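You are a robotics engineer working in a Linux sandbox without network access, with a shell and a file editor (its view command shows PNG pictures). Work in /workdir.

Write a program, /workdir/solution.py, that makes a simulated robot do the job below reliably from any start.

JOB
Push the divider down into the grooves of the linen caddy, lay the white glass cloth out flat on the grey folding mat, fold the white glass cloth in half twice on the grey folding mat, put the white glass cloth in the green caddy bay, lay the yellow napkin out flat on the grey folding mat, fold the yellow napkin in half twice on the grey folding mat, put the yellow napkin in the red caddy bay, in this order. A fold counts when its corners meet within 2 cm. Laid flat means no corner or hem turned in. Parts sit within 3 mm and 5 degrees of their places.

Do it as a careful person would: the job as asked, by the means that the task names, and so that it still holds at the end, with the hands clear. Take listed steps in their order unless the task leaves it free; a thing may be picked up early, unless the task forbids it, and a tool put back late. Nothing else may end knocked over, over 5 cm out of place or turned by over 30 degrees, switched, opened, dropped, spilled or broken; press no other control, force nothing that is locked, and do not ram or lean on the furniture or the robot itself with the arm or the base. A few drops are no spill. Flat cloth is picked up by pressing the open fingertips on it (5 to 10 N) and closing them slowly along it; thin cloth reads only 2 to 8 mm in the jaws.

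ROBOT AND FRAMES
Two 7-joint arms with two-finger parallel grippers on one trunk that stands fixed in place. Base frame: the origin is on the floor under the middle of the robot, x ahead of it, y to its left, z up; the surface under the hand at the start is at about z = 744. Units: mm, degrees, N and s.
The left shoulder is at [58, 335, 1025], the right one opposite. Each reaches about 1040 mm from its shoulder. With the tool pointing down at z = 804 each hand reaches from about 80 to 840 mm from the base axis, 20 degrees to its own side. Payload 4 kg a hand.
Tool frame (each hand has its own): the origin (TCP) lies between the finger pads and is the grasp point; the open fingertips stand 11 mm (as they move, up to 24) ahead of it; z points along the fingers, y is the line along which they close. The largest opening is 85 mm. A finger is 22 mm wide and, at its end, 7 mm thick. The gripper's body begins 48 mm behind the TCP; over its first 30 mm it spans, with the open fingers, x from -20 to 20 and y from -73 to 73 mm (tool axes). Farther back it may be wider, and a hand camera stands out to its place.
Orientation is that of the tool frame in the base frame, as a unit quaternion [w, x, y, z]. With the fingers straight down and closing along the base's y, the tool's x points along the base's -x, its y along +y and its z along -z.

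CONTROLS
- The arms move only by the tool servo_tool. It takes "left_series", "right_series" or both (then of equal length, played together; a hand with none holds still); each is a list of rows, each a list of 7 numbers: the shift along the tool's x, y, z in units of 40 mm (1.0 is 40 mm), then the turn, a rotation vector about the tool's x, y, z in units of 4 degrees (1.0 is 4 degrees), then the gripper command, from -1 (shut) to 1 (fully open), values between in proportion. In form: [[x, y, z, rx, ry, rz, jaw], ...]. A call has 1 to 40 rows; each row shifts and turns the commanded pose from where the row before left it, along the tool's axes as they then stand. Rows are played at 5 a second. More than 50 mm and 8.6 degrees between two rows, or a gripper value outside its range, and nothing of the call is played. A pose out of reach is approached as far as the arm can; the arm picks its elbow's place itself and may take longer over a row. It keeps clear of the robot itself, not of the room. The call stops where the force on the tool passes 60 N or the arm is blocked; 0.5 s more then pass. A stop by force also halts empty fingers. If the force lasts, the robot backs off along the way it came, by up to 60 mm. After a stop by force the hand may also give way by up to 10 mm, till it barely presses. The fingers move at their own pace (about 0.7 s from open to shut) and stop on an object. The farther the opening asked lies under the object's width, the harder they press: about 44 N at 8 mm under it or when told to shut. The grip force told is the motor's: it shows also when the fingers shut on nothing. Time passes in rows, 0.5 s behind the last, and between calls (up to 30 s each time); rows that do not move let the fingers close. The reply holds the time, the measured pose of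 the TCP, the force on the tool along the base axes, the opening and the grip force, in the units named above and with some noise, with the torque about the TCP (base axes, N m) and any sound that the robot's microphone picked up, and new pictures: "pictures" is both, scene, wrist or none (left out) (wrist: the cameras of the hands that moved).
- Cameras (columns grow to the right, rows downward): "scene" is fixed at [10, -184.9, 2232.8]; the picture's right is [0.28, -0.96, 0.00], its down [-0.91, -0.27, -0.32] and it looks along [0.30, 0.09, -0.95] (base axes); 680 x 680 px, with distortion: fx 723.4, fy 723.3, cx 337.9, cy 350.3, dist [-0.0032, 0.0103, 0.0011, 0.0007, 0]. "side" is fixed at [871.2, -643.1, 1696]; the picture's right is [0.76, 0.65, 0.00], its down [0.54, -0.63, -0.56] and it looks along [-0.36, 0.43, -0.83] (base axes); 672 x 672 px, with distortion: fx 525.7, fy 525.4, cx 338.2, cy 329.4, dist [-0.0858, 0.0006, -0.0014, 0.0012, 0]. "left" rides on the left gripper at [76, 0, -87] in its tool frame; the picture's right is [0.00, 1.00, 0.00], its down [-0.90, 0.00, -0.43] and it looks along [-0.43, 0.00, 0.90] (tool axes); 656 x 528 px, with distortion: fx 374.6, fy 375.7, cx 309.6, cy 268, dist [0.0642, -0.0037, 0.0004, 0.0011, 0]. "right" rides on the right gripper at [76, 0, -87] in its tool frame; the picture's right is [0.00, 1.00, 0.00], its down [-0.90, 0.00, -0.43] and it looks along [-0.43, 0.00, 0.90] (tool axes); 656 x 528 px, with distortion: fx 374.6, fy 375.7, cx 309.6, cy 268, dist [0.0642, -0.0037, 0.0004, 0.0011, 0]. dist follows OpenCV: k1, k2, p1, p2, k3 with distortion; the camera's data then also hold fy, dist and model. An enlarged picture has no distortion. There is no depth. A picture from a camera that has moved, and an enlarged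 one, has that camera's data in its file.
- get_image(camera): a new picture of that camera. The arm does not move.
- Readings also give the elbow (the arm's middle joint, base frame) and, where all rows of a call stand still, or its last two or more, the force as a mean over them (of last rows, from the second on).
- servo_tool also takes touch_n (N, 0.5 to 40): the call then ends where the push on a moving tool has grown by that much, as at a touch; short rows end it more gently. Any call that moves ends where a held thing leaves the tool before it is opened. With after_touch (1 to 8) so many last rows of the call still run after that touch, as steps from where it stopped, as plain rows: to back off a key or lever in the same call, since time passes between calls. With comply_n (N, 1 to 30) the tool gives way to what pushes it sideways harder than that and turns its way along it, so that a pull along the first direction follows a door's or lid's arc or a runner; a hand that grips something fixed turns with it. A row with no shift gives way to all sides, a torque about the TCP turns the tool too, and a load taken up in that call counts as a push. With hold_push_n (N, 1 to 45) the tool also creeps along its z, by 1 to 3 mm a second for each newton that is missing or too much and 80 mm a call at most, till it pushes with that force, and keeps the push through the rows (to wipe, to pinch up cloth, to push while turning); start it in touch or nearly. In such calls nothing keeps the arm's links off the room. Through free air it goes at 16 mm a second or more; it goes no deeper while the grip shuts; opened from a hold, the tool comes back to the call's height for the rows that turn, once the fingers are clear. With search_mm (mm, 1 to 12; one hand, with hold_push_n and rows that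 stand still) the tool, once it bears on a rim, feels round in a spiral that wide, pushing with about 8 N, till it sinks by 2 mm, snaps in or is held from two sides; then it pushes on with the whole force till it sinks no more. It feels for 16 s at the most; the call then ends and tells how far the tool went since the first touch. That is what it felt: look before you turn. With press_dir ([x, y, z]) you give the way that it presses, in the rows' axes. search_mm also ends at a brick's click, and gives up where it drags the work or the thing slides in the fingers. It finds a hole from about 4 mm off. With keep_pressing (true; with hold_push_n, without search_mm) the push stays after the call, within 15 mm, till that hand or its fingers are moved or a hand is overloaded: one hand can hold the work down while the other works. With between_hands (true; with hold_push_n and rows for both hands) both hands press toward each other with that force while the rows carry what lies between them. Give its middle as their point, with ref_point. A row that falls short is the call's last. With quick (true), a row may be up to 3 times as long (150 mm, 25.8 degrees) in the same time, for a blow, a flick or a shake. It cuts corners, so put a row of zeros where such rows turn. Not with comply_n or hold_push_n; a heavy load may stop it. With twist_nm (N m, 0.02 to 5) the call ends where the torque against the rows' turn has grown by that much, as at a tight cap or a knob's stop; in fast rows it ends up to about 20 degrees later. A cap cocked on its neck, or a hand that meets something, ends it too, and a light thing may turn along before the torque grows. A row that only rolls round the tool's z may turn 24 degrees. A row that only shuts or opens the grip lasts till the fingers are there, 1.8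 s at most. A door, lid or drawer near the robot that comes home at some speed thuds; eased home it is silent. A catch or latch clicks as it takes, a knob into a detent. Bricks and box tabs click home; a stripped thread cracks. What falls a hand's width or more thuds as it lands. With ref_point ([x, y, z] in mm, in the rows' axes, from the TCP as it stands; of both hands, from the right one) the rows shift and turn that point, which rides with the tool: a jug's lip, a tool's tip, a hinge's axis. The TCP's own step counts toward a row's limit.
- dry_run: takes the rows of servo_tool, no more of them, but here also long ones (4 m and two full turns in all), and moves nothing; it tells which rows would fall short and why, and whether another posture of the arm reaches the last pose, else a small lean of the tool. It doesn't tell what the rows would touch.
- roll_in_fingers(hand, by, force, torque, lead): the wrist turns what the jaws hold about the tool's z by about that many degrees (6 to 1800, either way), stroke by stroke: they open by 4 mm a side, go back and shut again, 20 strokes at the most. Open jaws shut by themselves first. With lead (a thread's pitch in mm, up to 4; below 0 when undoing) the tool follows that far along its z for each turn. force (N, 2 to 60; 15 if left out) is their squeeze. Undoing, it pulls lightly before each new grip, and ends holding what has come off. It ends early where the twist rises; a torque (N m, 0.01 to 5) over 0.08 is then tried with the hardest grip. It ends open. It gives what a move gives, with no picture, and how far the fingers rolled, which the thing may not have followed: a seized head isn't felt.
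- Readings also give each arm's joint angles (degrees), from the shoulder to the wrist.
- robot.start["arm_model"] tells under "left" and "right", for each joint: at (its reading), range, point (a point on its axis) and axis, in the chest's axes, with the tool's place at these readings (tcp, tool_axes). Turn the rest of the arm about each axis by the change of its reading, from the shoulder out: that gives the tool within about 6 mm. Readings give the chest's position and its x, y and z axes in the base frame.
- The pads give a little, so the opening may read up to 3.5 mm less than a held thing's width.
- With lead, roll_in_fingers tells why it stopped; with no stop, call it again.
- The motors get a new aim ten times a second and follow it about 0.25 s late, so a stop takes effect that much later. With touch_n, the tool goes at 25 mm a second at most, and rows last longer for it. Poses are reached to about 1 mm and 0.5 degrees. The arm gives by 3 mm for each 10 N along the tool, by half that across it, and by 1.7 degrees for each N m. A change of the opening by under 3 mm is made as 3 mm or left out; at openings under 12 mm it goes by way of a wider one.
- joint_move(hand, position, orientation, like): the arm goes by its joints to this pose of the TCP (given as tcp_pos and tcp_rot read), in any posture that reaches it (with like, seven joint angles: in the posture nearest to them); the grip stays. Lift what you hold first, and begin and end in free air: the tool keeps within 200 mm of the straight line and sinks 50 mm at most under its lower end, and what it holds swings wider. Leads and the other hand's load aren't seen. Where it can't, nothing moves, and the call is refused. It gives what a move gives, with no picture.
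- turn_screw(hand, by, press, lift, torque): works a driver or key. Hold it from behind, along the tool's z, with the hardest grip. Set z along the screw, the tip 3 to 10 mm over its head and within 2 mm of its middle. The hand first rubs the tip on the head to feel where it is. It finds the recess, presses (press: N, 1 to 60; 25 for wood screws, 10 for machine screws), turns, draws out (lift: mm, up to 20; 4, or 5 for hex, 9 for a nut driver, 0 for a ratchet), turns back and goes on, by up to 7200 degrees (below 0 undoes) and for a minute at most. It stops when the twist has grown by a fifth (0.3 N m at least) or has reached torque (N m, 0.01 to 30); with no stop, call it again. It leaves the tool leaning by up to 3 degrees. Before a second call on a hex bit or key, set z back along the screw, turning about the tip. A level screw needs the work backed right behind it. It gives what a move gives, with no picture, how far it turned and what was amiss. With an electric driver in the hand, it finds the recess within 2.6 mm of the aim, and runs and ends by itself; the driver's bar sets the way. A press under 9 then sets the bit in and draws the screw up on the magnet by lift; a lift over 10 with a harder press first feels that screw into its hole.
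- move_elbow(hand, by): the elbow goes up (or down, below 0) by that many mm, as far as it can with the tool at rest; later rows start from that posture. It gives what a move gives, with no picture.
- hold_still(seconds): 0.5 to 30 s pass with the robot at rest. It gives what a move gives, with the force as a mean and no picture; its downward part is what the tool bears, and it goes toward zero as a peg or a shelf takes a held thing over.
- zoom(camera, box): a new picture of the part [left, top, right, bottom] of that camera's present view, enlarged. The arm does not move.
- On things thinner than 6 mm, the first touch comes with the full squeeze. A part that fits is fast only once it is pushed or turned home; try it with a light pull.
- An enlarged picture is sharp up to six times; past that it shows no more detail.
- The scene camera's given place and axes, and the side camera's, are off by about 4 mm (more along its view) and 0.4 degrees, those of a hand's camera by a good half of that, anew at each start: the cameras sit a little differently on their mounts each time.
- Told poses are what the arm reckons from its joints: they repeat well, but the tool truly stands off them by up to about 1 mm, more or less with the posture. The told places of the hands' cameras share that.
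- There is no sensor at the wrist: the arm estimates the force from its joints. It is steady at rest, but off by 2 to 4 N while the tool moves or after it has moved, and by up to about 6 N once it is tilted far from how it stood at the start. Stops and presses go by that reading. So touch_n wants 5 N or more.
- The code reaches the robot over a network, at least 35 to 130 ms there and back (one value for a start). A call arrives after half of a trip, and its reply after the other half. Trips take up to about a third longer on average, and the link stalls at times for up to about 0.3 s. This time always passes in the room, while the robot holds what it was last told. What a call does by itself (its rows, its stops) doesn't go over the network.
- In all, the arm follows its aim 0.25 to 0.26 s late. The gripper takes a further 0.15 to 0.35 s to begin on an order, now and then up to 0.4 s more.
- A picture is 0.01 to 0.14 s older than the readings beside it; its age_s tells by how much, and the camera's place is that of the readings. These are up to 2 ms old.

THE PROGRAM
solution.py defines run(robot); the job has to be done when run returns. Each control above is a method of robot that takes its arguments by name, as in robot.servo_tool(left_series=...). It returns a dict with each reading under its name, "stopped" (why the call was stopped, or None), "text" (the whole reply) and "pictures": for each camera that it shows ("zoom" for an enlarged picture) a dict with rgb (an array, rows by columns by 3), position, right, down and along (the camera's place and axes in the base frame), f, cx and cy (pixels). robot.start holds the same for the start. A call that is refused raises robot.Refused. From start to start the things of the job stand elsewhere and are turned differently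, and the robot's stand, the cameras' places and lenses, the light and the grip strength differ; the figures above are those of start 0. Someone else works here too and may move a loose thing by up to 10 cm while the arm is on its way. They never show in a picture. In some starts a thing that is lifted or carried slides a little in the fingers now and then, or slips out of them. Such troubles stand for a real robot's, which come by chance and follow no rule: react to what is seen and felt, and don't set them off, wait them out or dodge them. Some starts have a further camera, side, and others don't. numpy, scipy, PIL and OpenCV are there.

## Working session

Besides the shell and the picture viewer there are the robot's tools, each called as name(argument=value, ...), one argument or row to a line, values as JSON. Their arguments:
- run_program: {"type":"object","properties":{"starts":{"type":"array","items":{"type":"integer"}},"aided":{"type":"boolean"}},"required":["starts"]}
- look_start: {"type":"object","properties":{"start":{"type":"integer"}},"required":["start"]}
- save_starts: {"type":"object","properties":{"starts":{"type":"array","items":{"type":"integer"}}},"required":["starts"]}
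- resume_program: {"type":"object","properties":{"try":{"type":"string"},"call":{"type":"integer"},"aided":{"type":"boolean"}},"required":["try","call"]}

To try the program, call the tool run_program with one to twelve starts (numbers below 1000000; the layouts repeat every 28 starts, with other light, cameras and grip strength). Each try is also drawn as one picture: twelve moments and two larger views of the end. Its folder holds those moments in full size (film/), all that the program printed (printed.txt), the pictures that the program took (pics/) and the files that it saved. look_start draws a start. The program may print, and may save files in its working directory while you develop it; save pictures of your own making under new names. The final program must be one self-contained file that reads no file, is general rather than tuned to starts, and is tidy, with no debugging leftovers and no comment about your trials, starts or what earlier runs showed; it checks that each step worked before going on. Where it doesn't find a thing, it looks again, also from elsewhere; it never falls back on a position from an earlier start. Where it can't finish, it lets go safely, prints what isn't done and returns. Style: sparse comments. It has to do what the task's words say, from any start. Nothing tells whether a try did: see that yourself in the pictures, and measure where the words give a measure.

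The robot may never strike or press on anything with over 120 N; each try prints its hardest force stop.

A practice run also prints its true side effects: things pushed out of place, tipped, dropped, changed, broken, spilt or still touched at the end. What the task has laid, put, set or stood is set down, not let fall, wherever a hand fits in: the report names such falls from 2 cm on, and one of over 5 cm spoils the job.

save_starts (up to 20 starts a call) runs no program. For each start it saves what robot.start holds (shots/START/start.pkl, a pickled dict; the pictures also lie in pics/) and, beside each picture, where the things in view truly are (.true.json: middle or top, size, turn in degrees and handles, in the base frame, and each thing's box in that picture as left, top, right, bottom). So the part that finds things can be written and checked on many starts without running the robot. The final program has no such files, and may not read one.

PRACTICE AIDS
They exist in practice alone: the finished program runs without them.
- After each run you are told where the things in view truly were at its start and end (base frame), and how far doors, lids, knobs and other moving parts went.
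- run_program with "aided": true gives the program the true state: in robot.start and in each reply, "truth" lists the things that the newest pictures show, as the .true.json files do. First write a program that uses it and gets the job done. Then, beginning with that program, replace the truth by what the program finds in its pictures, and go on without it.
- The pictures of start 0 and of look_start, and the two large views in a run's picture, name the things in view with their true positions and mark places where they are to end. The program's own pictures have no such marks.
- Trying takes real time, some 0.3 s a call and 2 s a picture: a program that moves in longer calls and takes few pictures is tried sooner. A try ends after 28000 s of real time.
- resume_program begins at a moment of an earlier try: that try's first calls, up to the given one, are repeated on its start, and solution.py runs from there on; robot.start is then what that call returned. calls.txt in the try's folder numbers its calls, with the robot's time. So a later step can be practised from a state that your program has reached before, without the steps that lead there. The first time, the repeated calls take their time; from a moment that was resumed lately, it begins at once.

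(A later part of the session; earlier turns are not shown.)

```bash
cd /workdir; ls; ls dev src; wc -l src/*.py; cat src/cloth.py
```

```text
__pycache__
dev
pics
runs
shots
solution.py
src
start0
dev:
b17.py
b21.py
b26.py
b27.py
b29.py
b31.py
base0.py
c1.py
cp.py
dbg.py
e1.py
e10.py
e11.py
e12.py
e13.py
e14.py
e15.py
e16.py
e17.py
e18.py
e19.py
e2.py
e20.py
e21.py
e22.py
e23.py
e24.py
e25.py
e26.py
e27.py
e28.py
e29.py
e3.py
e30.py
e31.py
e32.py
e33.py
e34.py
e35.py
e36.py
e37.py
e38.py
e39.py
e4.py
e40.py
e5.py
e6.py
e7.py
e8.py
e9.py
f1.py
k1.py
lay28.py
lg.sh
mk.sh
mont.py
motion.py
nf.py
np.py
opt.py
pics.py
pm.py
queue.txt
reach.py
shape.py
sub.py
t1.py
t10.py
t2.py
t3.py
t4.py
t5.py
t6.py
t7.py
t8.py
t9.py
truth.py
view.py

src:
cloth.py
divider.py
motion.py
room.py
sight.py
  210 src/cloth.py
  193 src/divider.py
  279 src/motion.py
   51 src/room.py
  328 src/sight.py
 1061 total


class Cloth:
    """Lays one cloth out on the mat, folds it twice and puts it in its bay."""

    def __init__(self, room, colour, depth, breadth, bay):
        self.room, self.arms, self.eyes, self.mat = room, room.arms, room.eyes, room.mat
        self.colour, self.depth, self.breadth, self.bay = colour, depth, breadth, bay
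        self.near = self.mat + at((60, 385), 0)
        self.outline = None

    def see(self, height, z):
        """Looks at the cloth from above, and again until the picture holds all of it."""
        for attempt in range(4):
            h = "left" if self.near[1] > self.mat[1] + 200 else "right"
            self.room.park("right" if h == "left" else "left")
            view = self.eyes.overview(h, self.near, height + 40 * attempt)
            patch = Patch([view], grid(self.near, (400, 400), z, 1.5))
            outline = Outline(patch, self.colour, patch.points[..., 0] > self.room.edge)
            note(self, 'see', view, outline)
            if outline.area < self.depth * self.breadth / 12:
                self.near = self.mat + Y * (0, 385, -200, 0)[attempt]
                continue
            self.near, self.outline = outline.middle(), outline
            if outline.whole:
                break
        if self.outline is None:
            raise Trouble(f"the {self.colour} cloth can't be found")
        return self.outline

    def corners(self):
        return self.outline.corners(self.outline.axis(X))

    def corner_spots(self, side=-X):
        """For each hand, where it pinches its corner on that side, and the ways along the two edges from there."""
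        corners, spots = self.corners()[::-int(side[0])], {}
        for h, (own, other, opposite) in zip(HANDS, ((0, 1, 3), (1, 0, 2))):
            across, along = (unit(corners[i] - corners[own]) for i in (other, opposite))
            spots[h] = at(corners[own] + along * 15 + across * 30, 743), across, along
        return spots

    def awkward(self, h, spot, margin):
        """How far a spot lies out of reach, off the table or on the mat's step."""
        off_mat = max(abs(spot - self.mat)[:2] - MAT_SIZE / 2 - (12, 30))
        return (max(0, max(self.room.edge + 22, 258) + margin - spot[0]) + max(0, margin - off_mat)
                + self.arms.out_of_reach(h, spot + UP * TIP, upright(180), margin))

    def bring_within_reach(self):
        """Pulls each near corner to where its hand can pinch it; pushed cloth would only buckle."""
        for _ in range(3):
            spots = {h: spot for h, spot in self.corner_spots().items() if self.awkward(h, spot[0], 0) > 2}
            if not spots:
                return
            for h, (spot, across, along) in spots.items():
                shifts = [by for by in grid(-X * 50, (180, 120), 0, 6).reshape(-1, 3) if by @ across > -0.25 * norm(by) and norm(by) > 35]
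                by = min(shifts, key=lambda by: norm(by) + 20 * self.awkward(h, spot + by, 14))
                ahead = 50 * np.maximum(0, (unit(by) @ along, unit(by) @ across))
                point = spot + along * (25 + ahead[0]) + across * (10 + ahead[1] + np.clip(-by @ along, 0, 110))
                log('drag', h, 'by', I(by), 'at', I(point - spot), 'spot', I(spot - self.mat))
                self.arms.drag("left", point, by, 8, 10, closing_along(across))
            self.near = self.near + by / 2
            self.see(560, TABLE + 2)

    def lay(self):
        self.see(560, TABLE + 2)
        self.bring_within_reach()
        side = -X
        for _ in range(5):
            self.hang_and_drape(side)
            self.see(480, MAT_TOP + 1)
            if self.lies_flat() and not getattr(self, 'again', 0):
                return
            side = -side
            self.again = 0
        raise Trouble(f"the {self.colour} cloth won't lie flat")

    def lies_flat(self):
        corners = self.corners()
        sides = np.linalg.norm(corners - np.roll(corners, -1, 0), axis=1)
        log('flat?', I(sides), round(self.outline.area / self.depth / self.breadth, 3), I([self.outline.corner_angle(c) for c in corners]))
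        return (np.all(abs(self.outline.points - self.mat)[:, :2] < MAT_SIZE / 2 + 3)
                and np.all(sides > np.tile((self.breadth, self.depth), 2) - 20)
                and max(map(self.outline.corner_angle, corners)) < 112
                and self.outline.area > 0.93 * self.depth * self.breadth)

    def hang_and_drape(self, side):
        """Lifts the cloth by its corners on that side and draws it down onto the mat from the other."""
        arms, depth = self.arms, self.depth
        spots = self.corner_spots(side)
        lean = min(lean for lean in range(0, 41, 2) if lean == 40 or all(
            arms.spare_reach(h, p + UP * TIP, leaned(upright(180), -X, lean)) > 0 for h, (p, _, _) in spots.items()))
        arms.pinch({h: (p, p + across * 22, leaned(closing_along(across), left_of(across) * -SIDE[h], lean))
                    for h, (p, across, _) in spots.items()}, 44)
        pair = Pair(arms, lean)
        if not pair.follow([(at(pair.middle - side * 8, 783), pair.line, lean)], step=15):
            pair.follow([(at(pair.middle, 750), pair.line)])
            arms.grip(HANDS, 40)
            arms.shift(HANDS, UP * 40)
            return
        pair.gap = self.breadth - 97
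        goal, top = flat(self.mat - Y * 10), 750 + depth
        start, end = goal - side * 165, goal + side * (depth / 2 - 10)

        def station(p, z, lean, line=Y):
            return at(p, z), line, -lean * side[0]

        rise, way = pair.middle - side * 70, start - pair.middle
        pair.follow([station(rise + way * 0.1, 935, 10, pair.line), station(rise + way * 0.35, top, 15, pair.line)]
                    + [station(start, top, 15)] * 6, step=30)
        log('  hang', grips(arms), I(corners(arms, self.colour) - at(start, 745)))
        pair.follow([station(start + side * 15, top - 74, 15), station(start + side * 90, top - 100, 15),
                     station(start + side * 180, top - 170, 10), station(end - side * 15, 790, 5), station(end, 772, 0)], step=16)
        pair.follow([station(end, 748, 0)], step=12)
        arms.press(HANDS, 8)
        arms.follow({h: [arms.pose(h, arms.place(h) + SIDE[h] * Y * w / 2, None, w) for w in (14, 22, 30, 38, 46, 52, 52)]
                     for h in HANDS}, hold_push_n=8)
        arms.shift(HANDS, UP * 35 - X * 5)
        self.near = self.mat

    def fold(self):
        self.fold_across()
        self.see(420, MAT_TOP + 2)
        self.fold_along()
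        self.see(330, MAT_TOP + 7)

    def fold_across(self):
        """Lifts the cloth by the middles of its sides and lays the hanging halves down together."""
        arms, half = self.arms, self.depth / 2
        near_left, near_right, far_right, far_left = self.corners()
        line = unit(far_left - far_right)
        left = at(far_left + unit(near_left - far_left) * (half - 3) - line * 19, 742)
        right = at(far_right + unit(near_right - far_right) * half + line * 19, 742)
        yaw = heading(left - right)
        arms.pinch({"left": (left, left, upright(yaw + 180)), "right": (right, right, upright(yaw))}, 46)
        pair, line, way = Pair(arms), toward(104), toward(14)
        stretch = np.clip((norm(flat(self.mat - arms.shoulder["left"])) - 580) / 100, 0, 1)
        self.near = self.mat + at((-28, -3), 0) + at((-30, 20), 0) * stretch
        spine, hang = self.near + way * (half / 2 + 5), 722 + half
        pair.follow([(at(pair.middle, hang + 25), pair.line)], step=20)
        pair.follow([(at(spine - way * (half + 45), hang + 30), line)], step=20, turn=4)
        log('  hang', grips(arms))
        pair.follow([(at(spine - way * (half - 15), hang - 20), line), (at(spine - way * 45, 773), line),
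                     (at(spine - way * 15, 755), line)], step=15)
        arms.move({h: (arms.place(h) + way * 15, None, 32) for h in HANDS}, step=5)
        arms.shift(HANDS, way * 30, step=10)
        arms.shift(HANDS, UP * 50)

    def fold_along(self):
        """Bares the lower layer at the open edge, lifts the strip there and at its spine and lays it down doubled."""
        arms, half = self.arms, self.breadth / 2
        line = self.outline.axis(toward(14))
        arms.drag("right", at(self.outline.edge(self.near, line, 25) - line * 65, 747), line * 8)
        self.see(420, MAT_TOP + 2)
        line = self.outline.axis(line)
        way = -left_of(line)
        middle = at(self.near + way * 0.7, 746)
        spine = at(self.outline.edge(middle, line, 25) - line * 12, 748)
        hem = at(self.outline.edge(middle, -line, 12) - line * 1.5, 746)
        note(self, 'spots', spine, hem)
        arms.pinch({"left": (spine, spine, leaned(upright(heading(line) + 180), line, 4)),
                    "right": (hem, hem, upright(heading(line)))}, 46)
        pair = Pair(arms)
        end = pair.middle + way * max(50, half + hem[1] - 65)

        def station(back, z):
            return at(end - way * back, 745 + z), pair.line

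        pair.follow([(at(pair.middle, 762 + half), pair.line), station(half + 95, half + 17)], step=18)
        log('  hang', grips(arms))
        pair.follow([station(half + 70, half - 15), station(half + 25, half - 22), station(25, 28), station(0, 10)], step=14)
        arms.grip(HANDS, 26)
        pair.gap += 56
        pair.follow([(*station(0, 20), 0, 26), (*station(0, 70), 0, 26)], step=12)
        self.room.park("left")
        self.room.park("right")
        self.near, self.way = end - way * half / 2, way

    def put_away(self):
        """Takes the packet by its last fold and draws it over the caddy's wall into the bay."""
        arms, outline = self.arms, self.outline
        caddy = self.room.find_caddy(filled=self.bay == "red")
        way = outline.axis(self.way)
        front = outline.points[(outline.points - self.near) @ way > self.breadth / 8] @ left_of(way)
        middle = self.near + left_of(way) * ((front.min() + front.max()) / 2 - self.near @ left_of(way))
        nose = at(outline.edge(middle, way, 25) - way * self.inset, 752)
        arms.pinch({"right": (nose, nose, upright(heading(way) + 180))}, self.w)
        note(self, 'gripped')
        bay = flat(caddy.bay(self.bay))
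        into = min((-caddy.line, caddy.line, caddy.to_green, -caddy.to_green), key=lambda way: way[1])
        beyond = (bay - caddy.middle) @ into > BAY_OFFSET / 2

        def over(p, way, z):
            return at(p, z + TIP), upright(heading(way) + 180), SHUT

        start, gate = flat(arms.tip("right")), bay - into * (150 + 2 * BAY_OFFSET * beyond)
        length = norm(gate - start)
        curve = interpolate.CubicHermiteSpline((0, 1), (start, gate), (way * length, into * length))
        arms.follow({"right": [over(curve(s), unit(curve(s, 1)) + way * (1 - s) + into * s, 755 + 52 * s)
                               for s in np.linspace(0.1, 1, 10)]}, step=15)
        note(self, 'gate')
        end = min(self.breadth / 4 - 8, 74 if abs(into @ caddy.to_green) > 0.5 else 84)
        route = [(-240, 807), (-140, 838), (-60, 838)] if beyond else [(-30, 807)]
        arms.follow({"right": [over(bay + into * along, into, z) for along, z in route + [(end - 10, 790), (end, 756)]]}, step=15)
        note(self, 'down')
        log('  down', grips(arms))
        arms.press(["right"], 6)
        arms.follow({"right": [arms.pose("right", opening=w) for w in (14, 22, 30, 38, self.w, self.w)]}, hold_push_n=6)
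        arms.shift(["right"], UP * 80)
        self.near, self.way = bay, into
        self.see(330, CADDY_FLOOR + 7)
```

```bash
cd /workdir; cat src/motion.py; cat dev/dbg.py; cat dev/e40.py; cat dev/mk.sh; cat dev/lg.sh
```

```text
import itertools
import math

import cv2
import numpy as np
from scipy import interpolate, ndimage, optimize
from scipy.spatial.transform import Rotation

HANDS = ("left", "right")
SIDE = {"left": 1.0, "right": -1.0}
X, Y, UP = np.eye(3)
TIP = 24.0
SHUT, OPEN = 0.0, 85.0
CAMERA = np.array([76.0, 0.0, -87.0])

TABLE, MAT_TOP, CADDY_FLOOR, CADDY_RIM = 740.0, 744.0, 747.0, 782.0
MAT_SIZE, CADDY_HALF = np.array([350, 430]), np.array([203, 118])
BAY_OFFSET, FLOOR_GAP, FLOOR_HALF = 100.0, 13.1, 101.1
DIVIDER_FOOT, DIVIDER_HALF, DIVIDER_HEIGHT = 746.0, 108.5, 70.0
DIVIDER_OUTLINE = np.array([[-108.5, 0, 0], [108.5, 0, 0], [108.5, 0, 42], [41, 0, 70], [-41, 0, 70], [-108.5, 0, 42]])
RIM_SAMPLES = np.array([12, 5, 6, 6, 6, 5])


class Trouble(Exception):
    pass


def norm(v):
    return float(np.linalg.norm(v))


def unit(v):
    return np.asarray(v, float) / max(norm(v), 1e-9)


def at(p, z):
    return np.array([p[0], p[1], z], float)


def flat(v):
    return at(v, 0.0)


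def left_of(v):
    return np.cross(UP, v)


def heading(v):
    return math.degrees(math.atan2(v[1], v[0]))


def toward(degrees):
    return np.array([math.cos(math.radians(degrees)), math.sin(math.radians(degrees)), 0.0])


def outward(v):
    """The sense of a line that points ahead or to the left."""
    return v if v @ toward(50) > 0 else -v


def turned(axis, degrees):
    return Rotation.from_rotvec(unit(axis) * math.radians(degrees)).as_matrix()


def upright(yaw):
    """Fingers down; at yaw 180 they close along y with the camera on the far side."""
    return turned(UP, yaw) @ np.diag([-1.0, 1.0, -1.0])


def leaned(frame, way, degrees):
    """The frame with its wrist tipped toward a level direction."""
    return turned(np.cross(UP, way), degrees) @ frame


def split(frame, h):
    """Lean (a rotation vector) and yaw, in the span that this arm's last joint covers."""
    back = -frame[:, 2]
    lean = unit(np.cross(UP, back)) * math.acos(np.clip(back[2], -1, 1))
    level = Rotation.from_rotvec(-lean).as_matrix() @ frame
    seam = -SIDE[h] * 30
    return lean, (heading(-level[:, 0]) - seam) % 360 + seam


def blend(a, b, t, h):
    (lean_a, yaw_a), (lean_b, yaw_b) = split(a, h), split(b, h)
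    lean = Rotation.from_rotvec(lean_a + (lean_b - lean_a) * t).as_matrix()
    return lean @ upright(yaw_a + (yaw_b - yaw_a) * t)


def angle_between(a, b):
    return math.degrees(Rotation.from_matrix(a.T @ b).magnitude())


def closing_along(way, near_yaw=180.0):
    return upright((heading(way) - near_yaw) % 180 - 90 + near_yaw)


def tips_ahead(opening):
    return TIP - 13 * (opening / OPEN) ** 2.5


class Arms:
    def __init__(self, robot):
        self.robot = robot
        self.now = dict(robot.start)
        self.opening = {h: 85.0 for h in HANDS}
        chest = np.array(robot.start["chest position"], float)
        self.shoulder, self.span, self.hand_length = {}, {}, {}
        for h in HANDS:
            model = robot.start["arm_model"][h]
            points = np.array(model["point"], float)
            self.shoulder[h] = chest + points[1]
            self.span[h] = norm(points[3] - points[1]) + norm(points[5] - points[3])
            self.hand_length[h] = norm(model["tcp"] - points[5])

    def call(self, control, **arguments):
        reply = getattr(self.robot, control)(**arguments)
        self.now.update(reply)
        return reply

    def place(self, h):
        return np.array(self.now[h + "_tcp_pos"], float)

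    def frame(self, h):
        w, x, y, z = self.now[h + "_tcp_rot"]
        return Rotation.from_quat([x, y, z, w]).as_matrix()

    def tip(self, h):
        return self.place(h) + TIP * self.frame(h)[:, 2]

    def width(self, h):
        return self.now[h + "_width"]

    def force(self, h):
        return np.array(self.now[h + "_ft_force"], float)

    def spare_reach(self, h, place, frame):
        wrist = place - self.hand_length[h] * frame[:, 2]
        return self.span[h] - 12 - norm(wrist - self.shoulder[h])

    def out_of_reach(self, h, place, frame, margin):
        """By how much the wrist would be too far from the shoulder, or too near."""
        spare = self.spare_reach(h, place, frame)
        return max(0, margin - spare, margin + spare - self.span[h] + 262)

    def rows(self, h, poses):
        p, f = self.place(h), self.frame(h)
        rows = []
        for q, g, opening in poses:
            turn = Rotation.from_matrix(f.T @ g).as_rotvec(degrees=True)
            rows.append([*map(float, f.T @ (q - p) / 40), *map(float, turn / 4), opening / 42.5 - 1])
            p, f = q, g
        return rows

    def follow(self, paths, step=40.0, turn=7.0, **options):
        """Plays lists of (place, frame, opening), equally long for both hands, cut into rows."""
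        last = {h: (self.place(h), self.frame(h)) for h in paths}
        poses = {h: [] for h in paths}
        for i in range(len(next(iter(paths.values())))):
            count = 1
            for h, path in paths.items():
                (p, f), (q, g, _) = last[h], path[i]
                swing = sum(angle_between(blend(f, g, t, h), blend(f, g, t + 0.5, h)) for t in (0, 0.5))
                count = max(count, math.ceil(norm(q - p) / step), math.ceil(swing / turn))
            for h, path in paths.items():
                (p, f), (q, g, opening) = last[h], path[i]
                poses[h] += [(p + (q - p) * k / count, blend(f, g, k / count, h), opening)
                             for k in range(1, count + 1)]
                last[h] = q, g
        total = len(next(iter(poses.values())))
        for i in range(0, total, 40):
            series = {h + "_series": self.rows(h, poses[h][i:i + 40]) for h in poses}
            reply = self.call("servo_tool", **series, **options)
            for h in poses:
                self.opening[h] = poses[h][i:i + 40][-1][2]
            if reply["stopped"]:
                break
        return reply

    def pose(self, h, place=None, frame=None, opening=None):
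        return (self.place(h) if place is None else np.asarray(place, float),
                self.frame(h) if frame is None else frame,
                self.opening[h] if opening is None else float(opening))

    def move(self, goals, **options):
        return self.follow({h: [self.pose(h, *goal)] for h, goal in goals.items()}, **options)

    def shift(self, hands, by, **options):
        return self.move({h: (self.place(h) + by,) for h in hands}, **options)

    def grip(self, hands, opening):
        return self.move({h: (None, None, opening) for h in hands})

    def drawn_in(self, h, place, frame):
        """The place, or the nearest on the level way to the shoulder that the arm reaches."""
        back = unit(flat(self.shoulder[h] - place))
        while self.spare_reach(h, place, frame) < 3 and norm(flat(place - self.shoulder[h])) > 200:
            place = place + back * 5
        return place

    def travel(self, goals, height=870.0, **options):
        """Up, across and down, to (place, frame, opening) of each hand."""
        paths = {}
        for h, goal in goals.items():
            ends = self.pose(h), self.pose(h, *goal)
            paths[h] = [(self.drawn_in(h, at(p, max(p[2], height)), f), f, w) for p, f, w in ends] + [ends[1]]
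        return self.follow(paths, **options)

    def press(self, hands, push, rows=4):
        return self.follow({h: [self.pose(h)] * rows for h in hands}, hold_push_n=push)

    def drag(self, h, point, by, push=8.0, step=4.0, frame=None):
        """Presses the shut fingertips on a point and draws them along."""
        frame = self.reaching(h, point, closing_along(by) if frame is None else frame)
        self.travel({h: (point + UP * 30 - TIP * frame[:, 2], frame, SHUT)}, 830)
        self.shift([h], -UP * 27)
        self.press([h], push, 5)
        self.shift([h], by, step=step, hold_push_n=push)
        self.shift([h], UP * 35)

    def pinch(self, spots, opening, push=8.0):
        """Presses the open fingertips on cloth and shuts them slowly; a spot is (start, end, frame) of their middle."""
        def pose(h, width, lift=0.0):
            start, end, frame = spots[h]
            return start + (end - start) * (1 - width / opening) + lift - tips_ahead(width) * frame[:, 2], frame, width

        middle = np.mean([spot[0] for spot in spots.values()], 0)
        self.travel({h: pose(h, opening, UP * 28 + unit(flat(spots[h][0] - middle)) * 15) for h in spots}, 830)
        self.follow({h: [pose(h, opening, UP * 22), pose(h, opening, UP * 3)] for h in spots})
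        log('  err', [I(self.place(h) - pose(h, opening, UP * 3)[0]) for h in spots])
        self.press(spots, push)
        sunk = {h: self.place(h) - pose(h, opening)[0] for h in spots}
        self.follow({h: [pose(h, w, sunk[h]) for w in np.linspace(opening, 13, 6)[1:]] for h in spots}, hold_push_n=push)
        self.grip(spots, SHUT)
        log('  pinch', [(self.width(h), self.now[h + '_finger_force'], round(self.tip(h)[2])) for h in spots])

    def reaching(self, h, tip, frame):
        """The frame, leaned toward or away from the shoulder as far as it takes to reach the point."""
        inward = unit(flat(self.shoulder[h] - tip))
        for lean in sorted(range(-24, 40, 2), key=abs):
            leaning = leaned(frame, inward, lean)
            if not self.out_of_reach(h, tip - TIP * leaning[:, 2], leaning, 3):
                return leaning
        return frame

    def unwind(self, h, place):
        """Goes by the joints to the place, elbow up and fingers down."""
        x, y, z, w = Rotation.from_matrix(upright(180)).as_quat()
        self.call("joint_move", hand=h, position=[float(v) for v in place],
                  orientation=[float(v) for v in (w, x, y, z)], like=[-25, 15, -30, 95, 8, 72, -10])


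class Pair:
    """Both hands with cloth between them, moved as one."""

    def __init__(self, arms, lean=0.0):
        self.arms = arms
        left, right = (flat(arms.tip(h)) for h in HANDS)
        self.middle, self.line, self.gap = (left + right) / 2, unit(left - right), norm(left - right)
        self.frames = {h: leaned(arms.frame(h), left_of(self.line), -lean) for h in HANDS}

    def poses(self, middle, line, lean=0.0, opening=SHUT):
        """The wrists lean about their line as asked, and farther where the reach takes it."""
        turn = turned(UP, heading(line) - heading(self.line))
        tips = {h: middle + SIDE[h] * line * self.gap / 2 for h in HANDS}
        for lean in np.arange(lean, 45):
            frames = {h: leaned(turn @ self.frames[h], left_of(line), lean) for h in HANDS}
            poses = {h: (tips[h] - TIP * frames[h][:, 2], frames[h], opening) for h in HANDS}
            if min(self.arms.spare_reach(h, *poses[h][:2]) for h in HANDS) > 3:
                break
        return poses

    def follow(self, stations, **options):
        poses = [self.poses(*station) for station in stations]
        reply = self.arms.follow({h: [pose[h] for pose in poses] for h in HANDS}, **options)
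        return not reply["stopped"] and self.holds()

    def holds(self):
        return min(self.arms.width(h) for h in HANDS) > 0.8

import os, re, time
T0 = time.time()
def log(*a):
    with open('log.txt', 'a') as f: print('[%d]' % (time.time() - T0), *a, file=f)
def I(v): return np.round(np.array(v, float)).astype(int).tolist()
def startno():
    return int(re.search(r'start(\d+)', os.getcwd()).group(1))
SEEN = {}
def thing(b, name):
    for t in b.now.get('truth', []): SEEN[t['name']] = t
    for n, t in SEEN.items():
        if name in n: return t
def corners(b, name): return np.array(thing(b, name)['own_corners'])
def state(b, name, tag=''):
    t = thing(b, name); log(tag, I(t['own_corners']), t['top_z'], t['lies_open'], 't', b.now['clock'])
def grips(b): return [(b.width(h), b.now[h + '_finger_force']) for h in HANDS]
def variant():
    import fcntl, json
    with open('/workdir/dev/queue.txt', 'r+') as f:
        fcntl.flock(f, fcntl.LOCK_EX); L = f.read().splitlines(); f.seek(0); f.truncate(); f.write('\n'.join(L[1:]))
    log('VARIANT', L[0]); return eval('dict(' + L[0] + ')')
def resumed(robot):
    if 'arm_model' not in robot.start:
        import pickle; s = pickle.load(open('/workdir/shots/0/start.pkl', 'rb'))
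        for k in ('arm_model', 'chest position'): robot.start.setdefault(k, s[k])
    return Arms(robot)
def peek(b, p, half=170, cam='side'):
    import json
    if cam not in b.robot.start['pictures']: cam = 'scene'
    v = View(b.robot.start['pictures'][cam])
    c = v.pixels(np.array(p, float)); r = half * v.f[0] / norm(p - v.eye)
    b.call('zoom', camera=cam, box=[int(max(0, c[0] - r)), int(max(0, c[1] - r)), int(min(670, c[0] + r)), int(min(670, c[1] + r))])
def aim(b, h, target, way, dist=260, down=40):
    # point the wrist camera at target from direction `way` (level, from target to camera)
    d = -(unit(way) * math.cos(math.radians(down)) + UP * math.sin(math.radians(down)))
    right = unit(np.cross(d, UP)); dn = np.cross(d, right)
    cam = np.array([[0, 1, 0], [-.9, 0, -.43], [-.43, 0, .9]]); cam /= np.linalg.norm(cam, axis=1)[:, None]
    F = np.array([right, dn, d]).T @ cam
    u, _, vt = np.linalg.svd(F); F = u @ vt
    return (np.array(target) - d * dist - F @ np.array([76, 0, -87.]), F, 85)
_call = Arms.call
def _logged(self, control, **k):
    r = _call(self, control, **k)
    s = r.get('stopped'); snd = re.findall(r'[^\n]*(?:sound|thud|click)[^\n]*', r['text'])
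    if (s and 'as was asked' not in s) or snd: log('  !!', r.get('clock'), (s or '')[:110], snd)
    return r
Arms.call = _logged
NOTES = []
def note(c, tag, *extra):
    import pickle
    t = thing(c.arms, c.colour)
    if t is None: return
    C = np.array(t['own_corners']); way = getattr(c, 'way', None); d = dict(tag=tag, colour=c.colour, C=C, way=way, mat=c.mat, t=dict(t))
    spread = max(norm(p - q) for p in C for q in C)
    if tag == 'see':
        v, o = extra; d.update(view=dict(picture={k: v.picture[k] for k in v.picture}, mount=c.eyes.mount['left' if v.grey is c.eyes.grey['left'] else 'right'], grey=v.grey), points=o.points.astype(np.float32), near=c.near)
    elif extra: d['extra'] = extra
    if spread < 90 and way is not None:
        G = (C - C.mean(0)) @ np.array([-way, -left_of(way)]).T
        log(c.colour, tag, 'a', I(G[:, 0]), 'b', I(G[:, 1]), 'SPREAD', round(spread), 'at', I(C.mean(0) - c.mat), t['top_z'], t['lies_open'], 't', round(c.arms.now['clock']))
    elif norm(C[0] - C[3]) < 70:
        v = unit(flat(C[1] + C[2] - C[0] - C[3])); M = np.array([np.cross(UP, v), v]).T
        log(c.colour, tag, 'gapL', I((C[3] - C[0]) @ M), 'gapR', I((C[2] - C[1]) @ M), 'len', round(norm(C[0] - C[1])), round(norm(C[2] - C[3])), I(C[2:] - c.mat), t['top_z'], t['lies_open'], 't', round(c.arms.now['clock']),
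            [I((p - C.mean(0)) @ M) for p in extra] if tag == 'spots' else '')
    else:
        e = ''
        if tag == 'see' and len(o.points) > 99:
            E = o.corners(o.axis(X)); e = [I((min(E, key=lambda q: norm(q - p)) - p)[:2]) for p in C], o.whole
        log(c.colour, tag, I(C - c.mat), t['top_z'], t['lies_open'], 'err', e, 't', round(c.arms.now['clock']))
    NOTES.append(d); pickle.dump(d, open('note%03d.pkl' % len(NOTES), 'wb'))

_follow = Arms.follow
def _flogged(self, paths, *a, **k):
    r = _follow(self, paths, *a, **k)
    if not r['stopped'] and not {'hold_push_n', 'comply_n', 'touch_n'} & set(k):
        off = {h: I(self.place(h) - paths[h][-1][0]) for h in paths if norm(self.place(h) - paths[h][-1][0]) > 11}
        if off: log('  SHORT', off, [(I(self.place(h)), I(self.now[h + '_joint angles'])) for h in off], 'REACH' if 'out of reach' in r['text'] else '')
    return r
Arms.follow = _flogged
def sides(C): return [round(norm(C[i] - C[(i + 1) % 4])) for i in range(4)]
def zoom_at(b, p, half=220, cam='side'):
    if cam not in b.robot.start['pictures']: cam = 'scene'
    v = View(b.robot.start['pictures'][cam], np.zeros(6), 1)
    c = v.pixels(np.array(p, float)); r = half * v.f[0] / norm(p - v.eye)
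    b.call('zoom', camera=cam, box=[int(max(0, c[0] - r)), int(max(0, c[1] - r)), int(min(670, c[0] + r)), int(min(670, c[1] + r))])

def oblique(c, tag):
    import pickle
    C = corners(c.arms, c.colour); u = left_of(c.way); p = C.mean(0) + u * 45
    frame = upright(heading(c.way) + 12); eye = at(p - c.way * 130 - u * 70, 745 + 270)
    c.arms.travel({'right': (eye - frame @ CAMERA, frame, OPEN)}, pictures='wrist'); v = c.eyes.view('right')
    px = v.pixels(at(p + c.way * 20, 750)); r = 150
    zr = c.arms.robot.zoom(camera='right', box=[int(max(0, px[0] - r)), int(max(0, px[1] - r * .8)), int(min(655, px[0] + r)), int(min(527, px[1] + r * .8))])
    pickle.dump(dict(C=C, way=c.way, picture=dict(v.picture), zoom=dict(zr['pictures']['zoom']), mount=c.eyes.mount['right'], grey=v.grey), open('close_%s_%s.pkl' % (c.colour, tag), 'wb'))

def nudges(c):
    v = c.way; u = left_of(v); M = np.array([-v, -u]).T
    for i in range(3):
        C = corners(c.arms, c.colour); G = C @ M
        fan = (G[0, 1] * 1.2 + G[3, 1] * .8 - G[1, 1] - G[2, 1]) / 2; da = G[0, 0] - G[1, 0]
        if abs(fan) > 5: p, d = C[0] + v * 28 + u * (c.depth / 2 - 38 if fan > 0 else 25), u * np.clip(fan, -28, 28)
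        elif da > 9: p, d = C[0] + v * 28 + u * 30, v * min(20, da * 1.2)
        else: break
        c.arms.drag('right', at(p, 750), d + unit(d) * 1.5, 5, 3, upright(heading(v) + 180))
        log('  slide', I(d @ M), 'moved', I(((corners(c.arms, c.colour) - C) @ M)[[0, 3, 2, 1]]))
        c.see(330, MAT_TOP + 7)

def run(robot):
    room = Room(robot); room.get_bearings()
    log('mat', I(room.mat), thing(room.arms, 'mat')['top'], 'edge', room.edge - room.mat[0], room.arms.now['clock'], np.round(room.eyes.mount['left'], 1))
    for k, args in enumerate((('white', 280, 360, 'green'), ('yellow', 302, 299, 'red'))):
        c = Cloth(room, *args); c.again = (startno() % 2 == k) and startno() % 28 in (12, 19, 3, 14); c.inset, c.w = 11, 46
        try:
            c.lay(); c.fold(); oblique(c, 'fold'); nudges(c); c.put_away()
        except Trouble as t: log('TROUBLE', t); return
#!/bin/bash
cd /workdir; cat src/motion.py src/sight.py src/room.py dev/dbg.py src/divider.py src/cloth.py dev/$1.py > solution.py; python3 -m pyflakes solution.py 2>/dev/null | grep -v "imported but\|redefin"; python3 -c "import solution"
#!/bin/bash
# lg.sh RUN [exclude-regex]
for d in /workdir/runs/$1_start*; do echo "== ${d##*_}"; grep -vE "${2:-^$}" $d/log.txt | cut -c1-220 | sed 's/^\[[0-9]*\] //'; done
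```

```bash
cd /workdir; cat src/room.py
```

```text
class Room:
    """The robot with what it knows of the mat and the caddy."""

    def __init__(self, robot):
        self.arms = Arms(robot)
        self.eyes = Eyes(self.arms)
        self.mat = self.caddy = self.edge = None

    def get_bearings(self):
        for h in HANDS:
            self.arms.unwind(h, (430, SIDE[h] * 330, 1020))
        for middle in ((560, 0), (480, -100), (620, 100)):
            self.eyes.survey(middle)
            views = self.eyes.balance()
            mat = self.eyes.find_mat(views)
            if mat is None:
                continue
            self.caddy = self.caddy or Caddy.spot(views[::-1], mat - 400 * Y)
            pictures = [self.eyes.look("right", mat + toward(yaw) * 50, 400, yaw).picture for yaw in (90, 180, 270)]
            self.mat = self.eyes.calibrate("right", mat, pictures)
            if self.mat is not None and self.caddy:
                self.edge = self.eyes.table_edge(views, self.mat)
                self.park("right")
                self.eyes.calibrate("left", self.mat, [self.eyes.overview("left", self.mat + Y * 120, 560).picture])
                self.park("left")
                return
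        raise Trouble("the mat or the caddy can't be found")

    def find_caddy(self, aside=0.0, opening=OPEN, filled=False):
        """Measures the caddy anew with the right hand's camera."""
        for height in (330, 330, 520, 330):
            point = self.caddy.middle - self.caddy.line * 70 + self.caddy.to_green * aside
            view = self.eyes.look("right", point, height, heading(self.caddy.line) + 180, opening)
            rough = Caddy.spot([view], self.caddy.middle, filled)
            fit = rough and rough.refined(view)
            log('caddy', height, rough and I(rough.middle), fit and (I(fit.middle), round(heading(fit.line))), thing(self.arms, 'linen') and thing(self.arms, 'linen')['centre'])
            import pickle; pickle.dump((dict(view.picture), self.eyes.mount['right'], view.grey, self.caddy.middle, thing(self.arms, 'linen')), open('caddy%d.pkl' % self.arms.now['clock'], 'wb'))
            self.caddy = fit or rough or self.caddy
            if (fit or filled and rough) and height < 400:
                return self.caddy
        raise Trouble("the caddy can't be found")

    def park(self, h):
        place = np.array([430, self.mat[1] + SIDE[h] * 400, 980])
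        if norm(self.arms.place(h) - place) > 10:
            self.arms.travel({h: (place, upright(180), OPEN)})
            if max(abs(self.arms.now[h + "_joint angles"][i]) for i in (2, 4)) > 50:
                log('unwind', h, I(self.arms.now[h + "_joint angles"]))
                self.arms.unwind(h, place)
```

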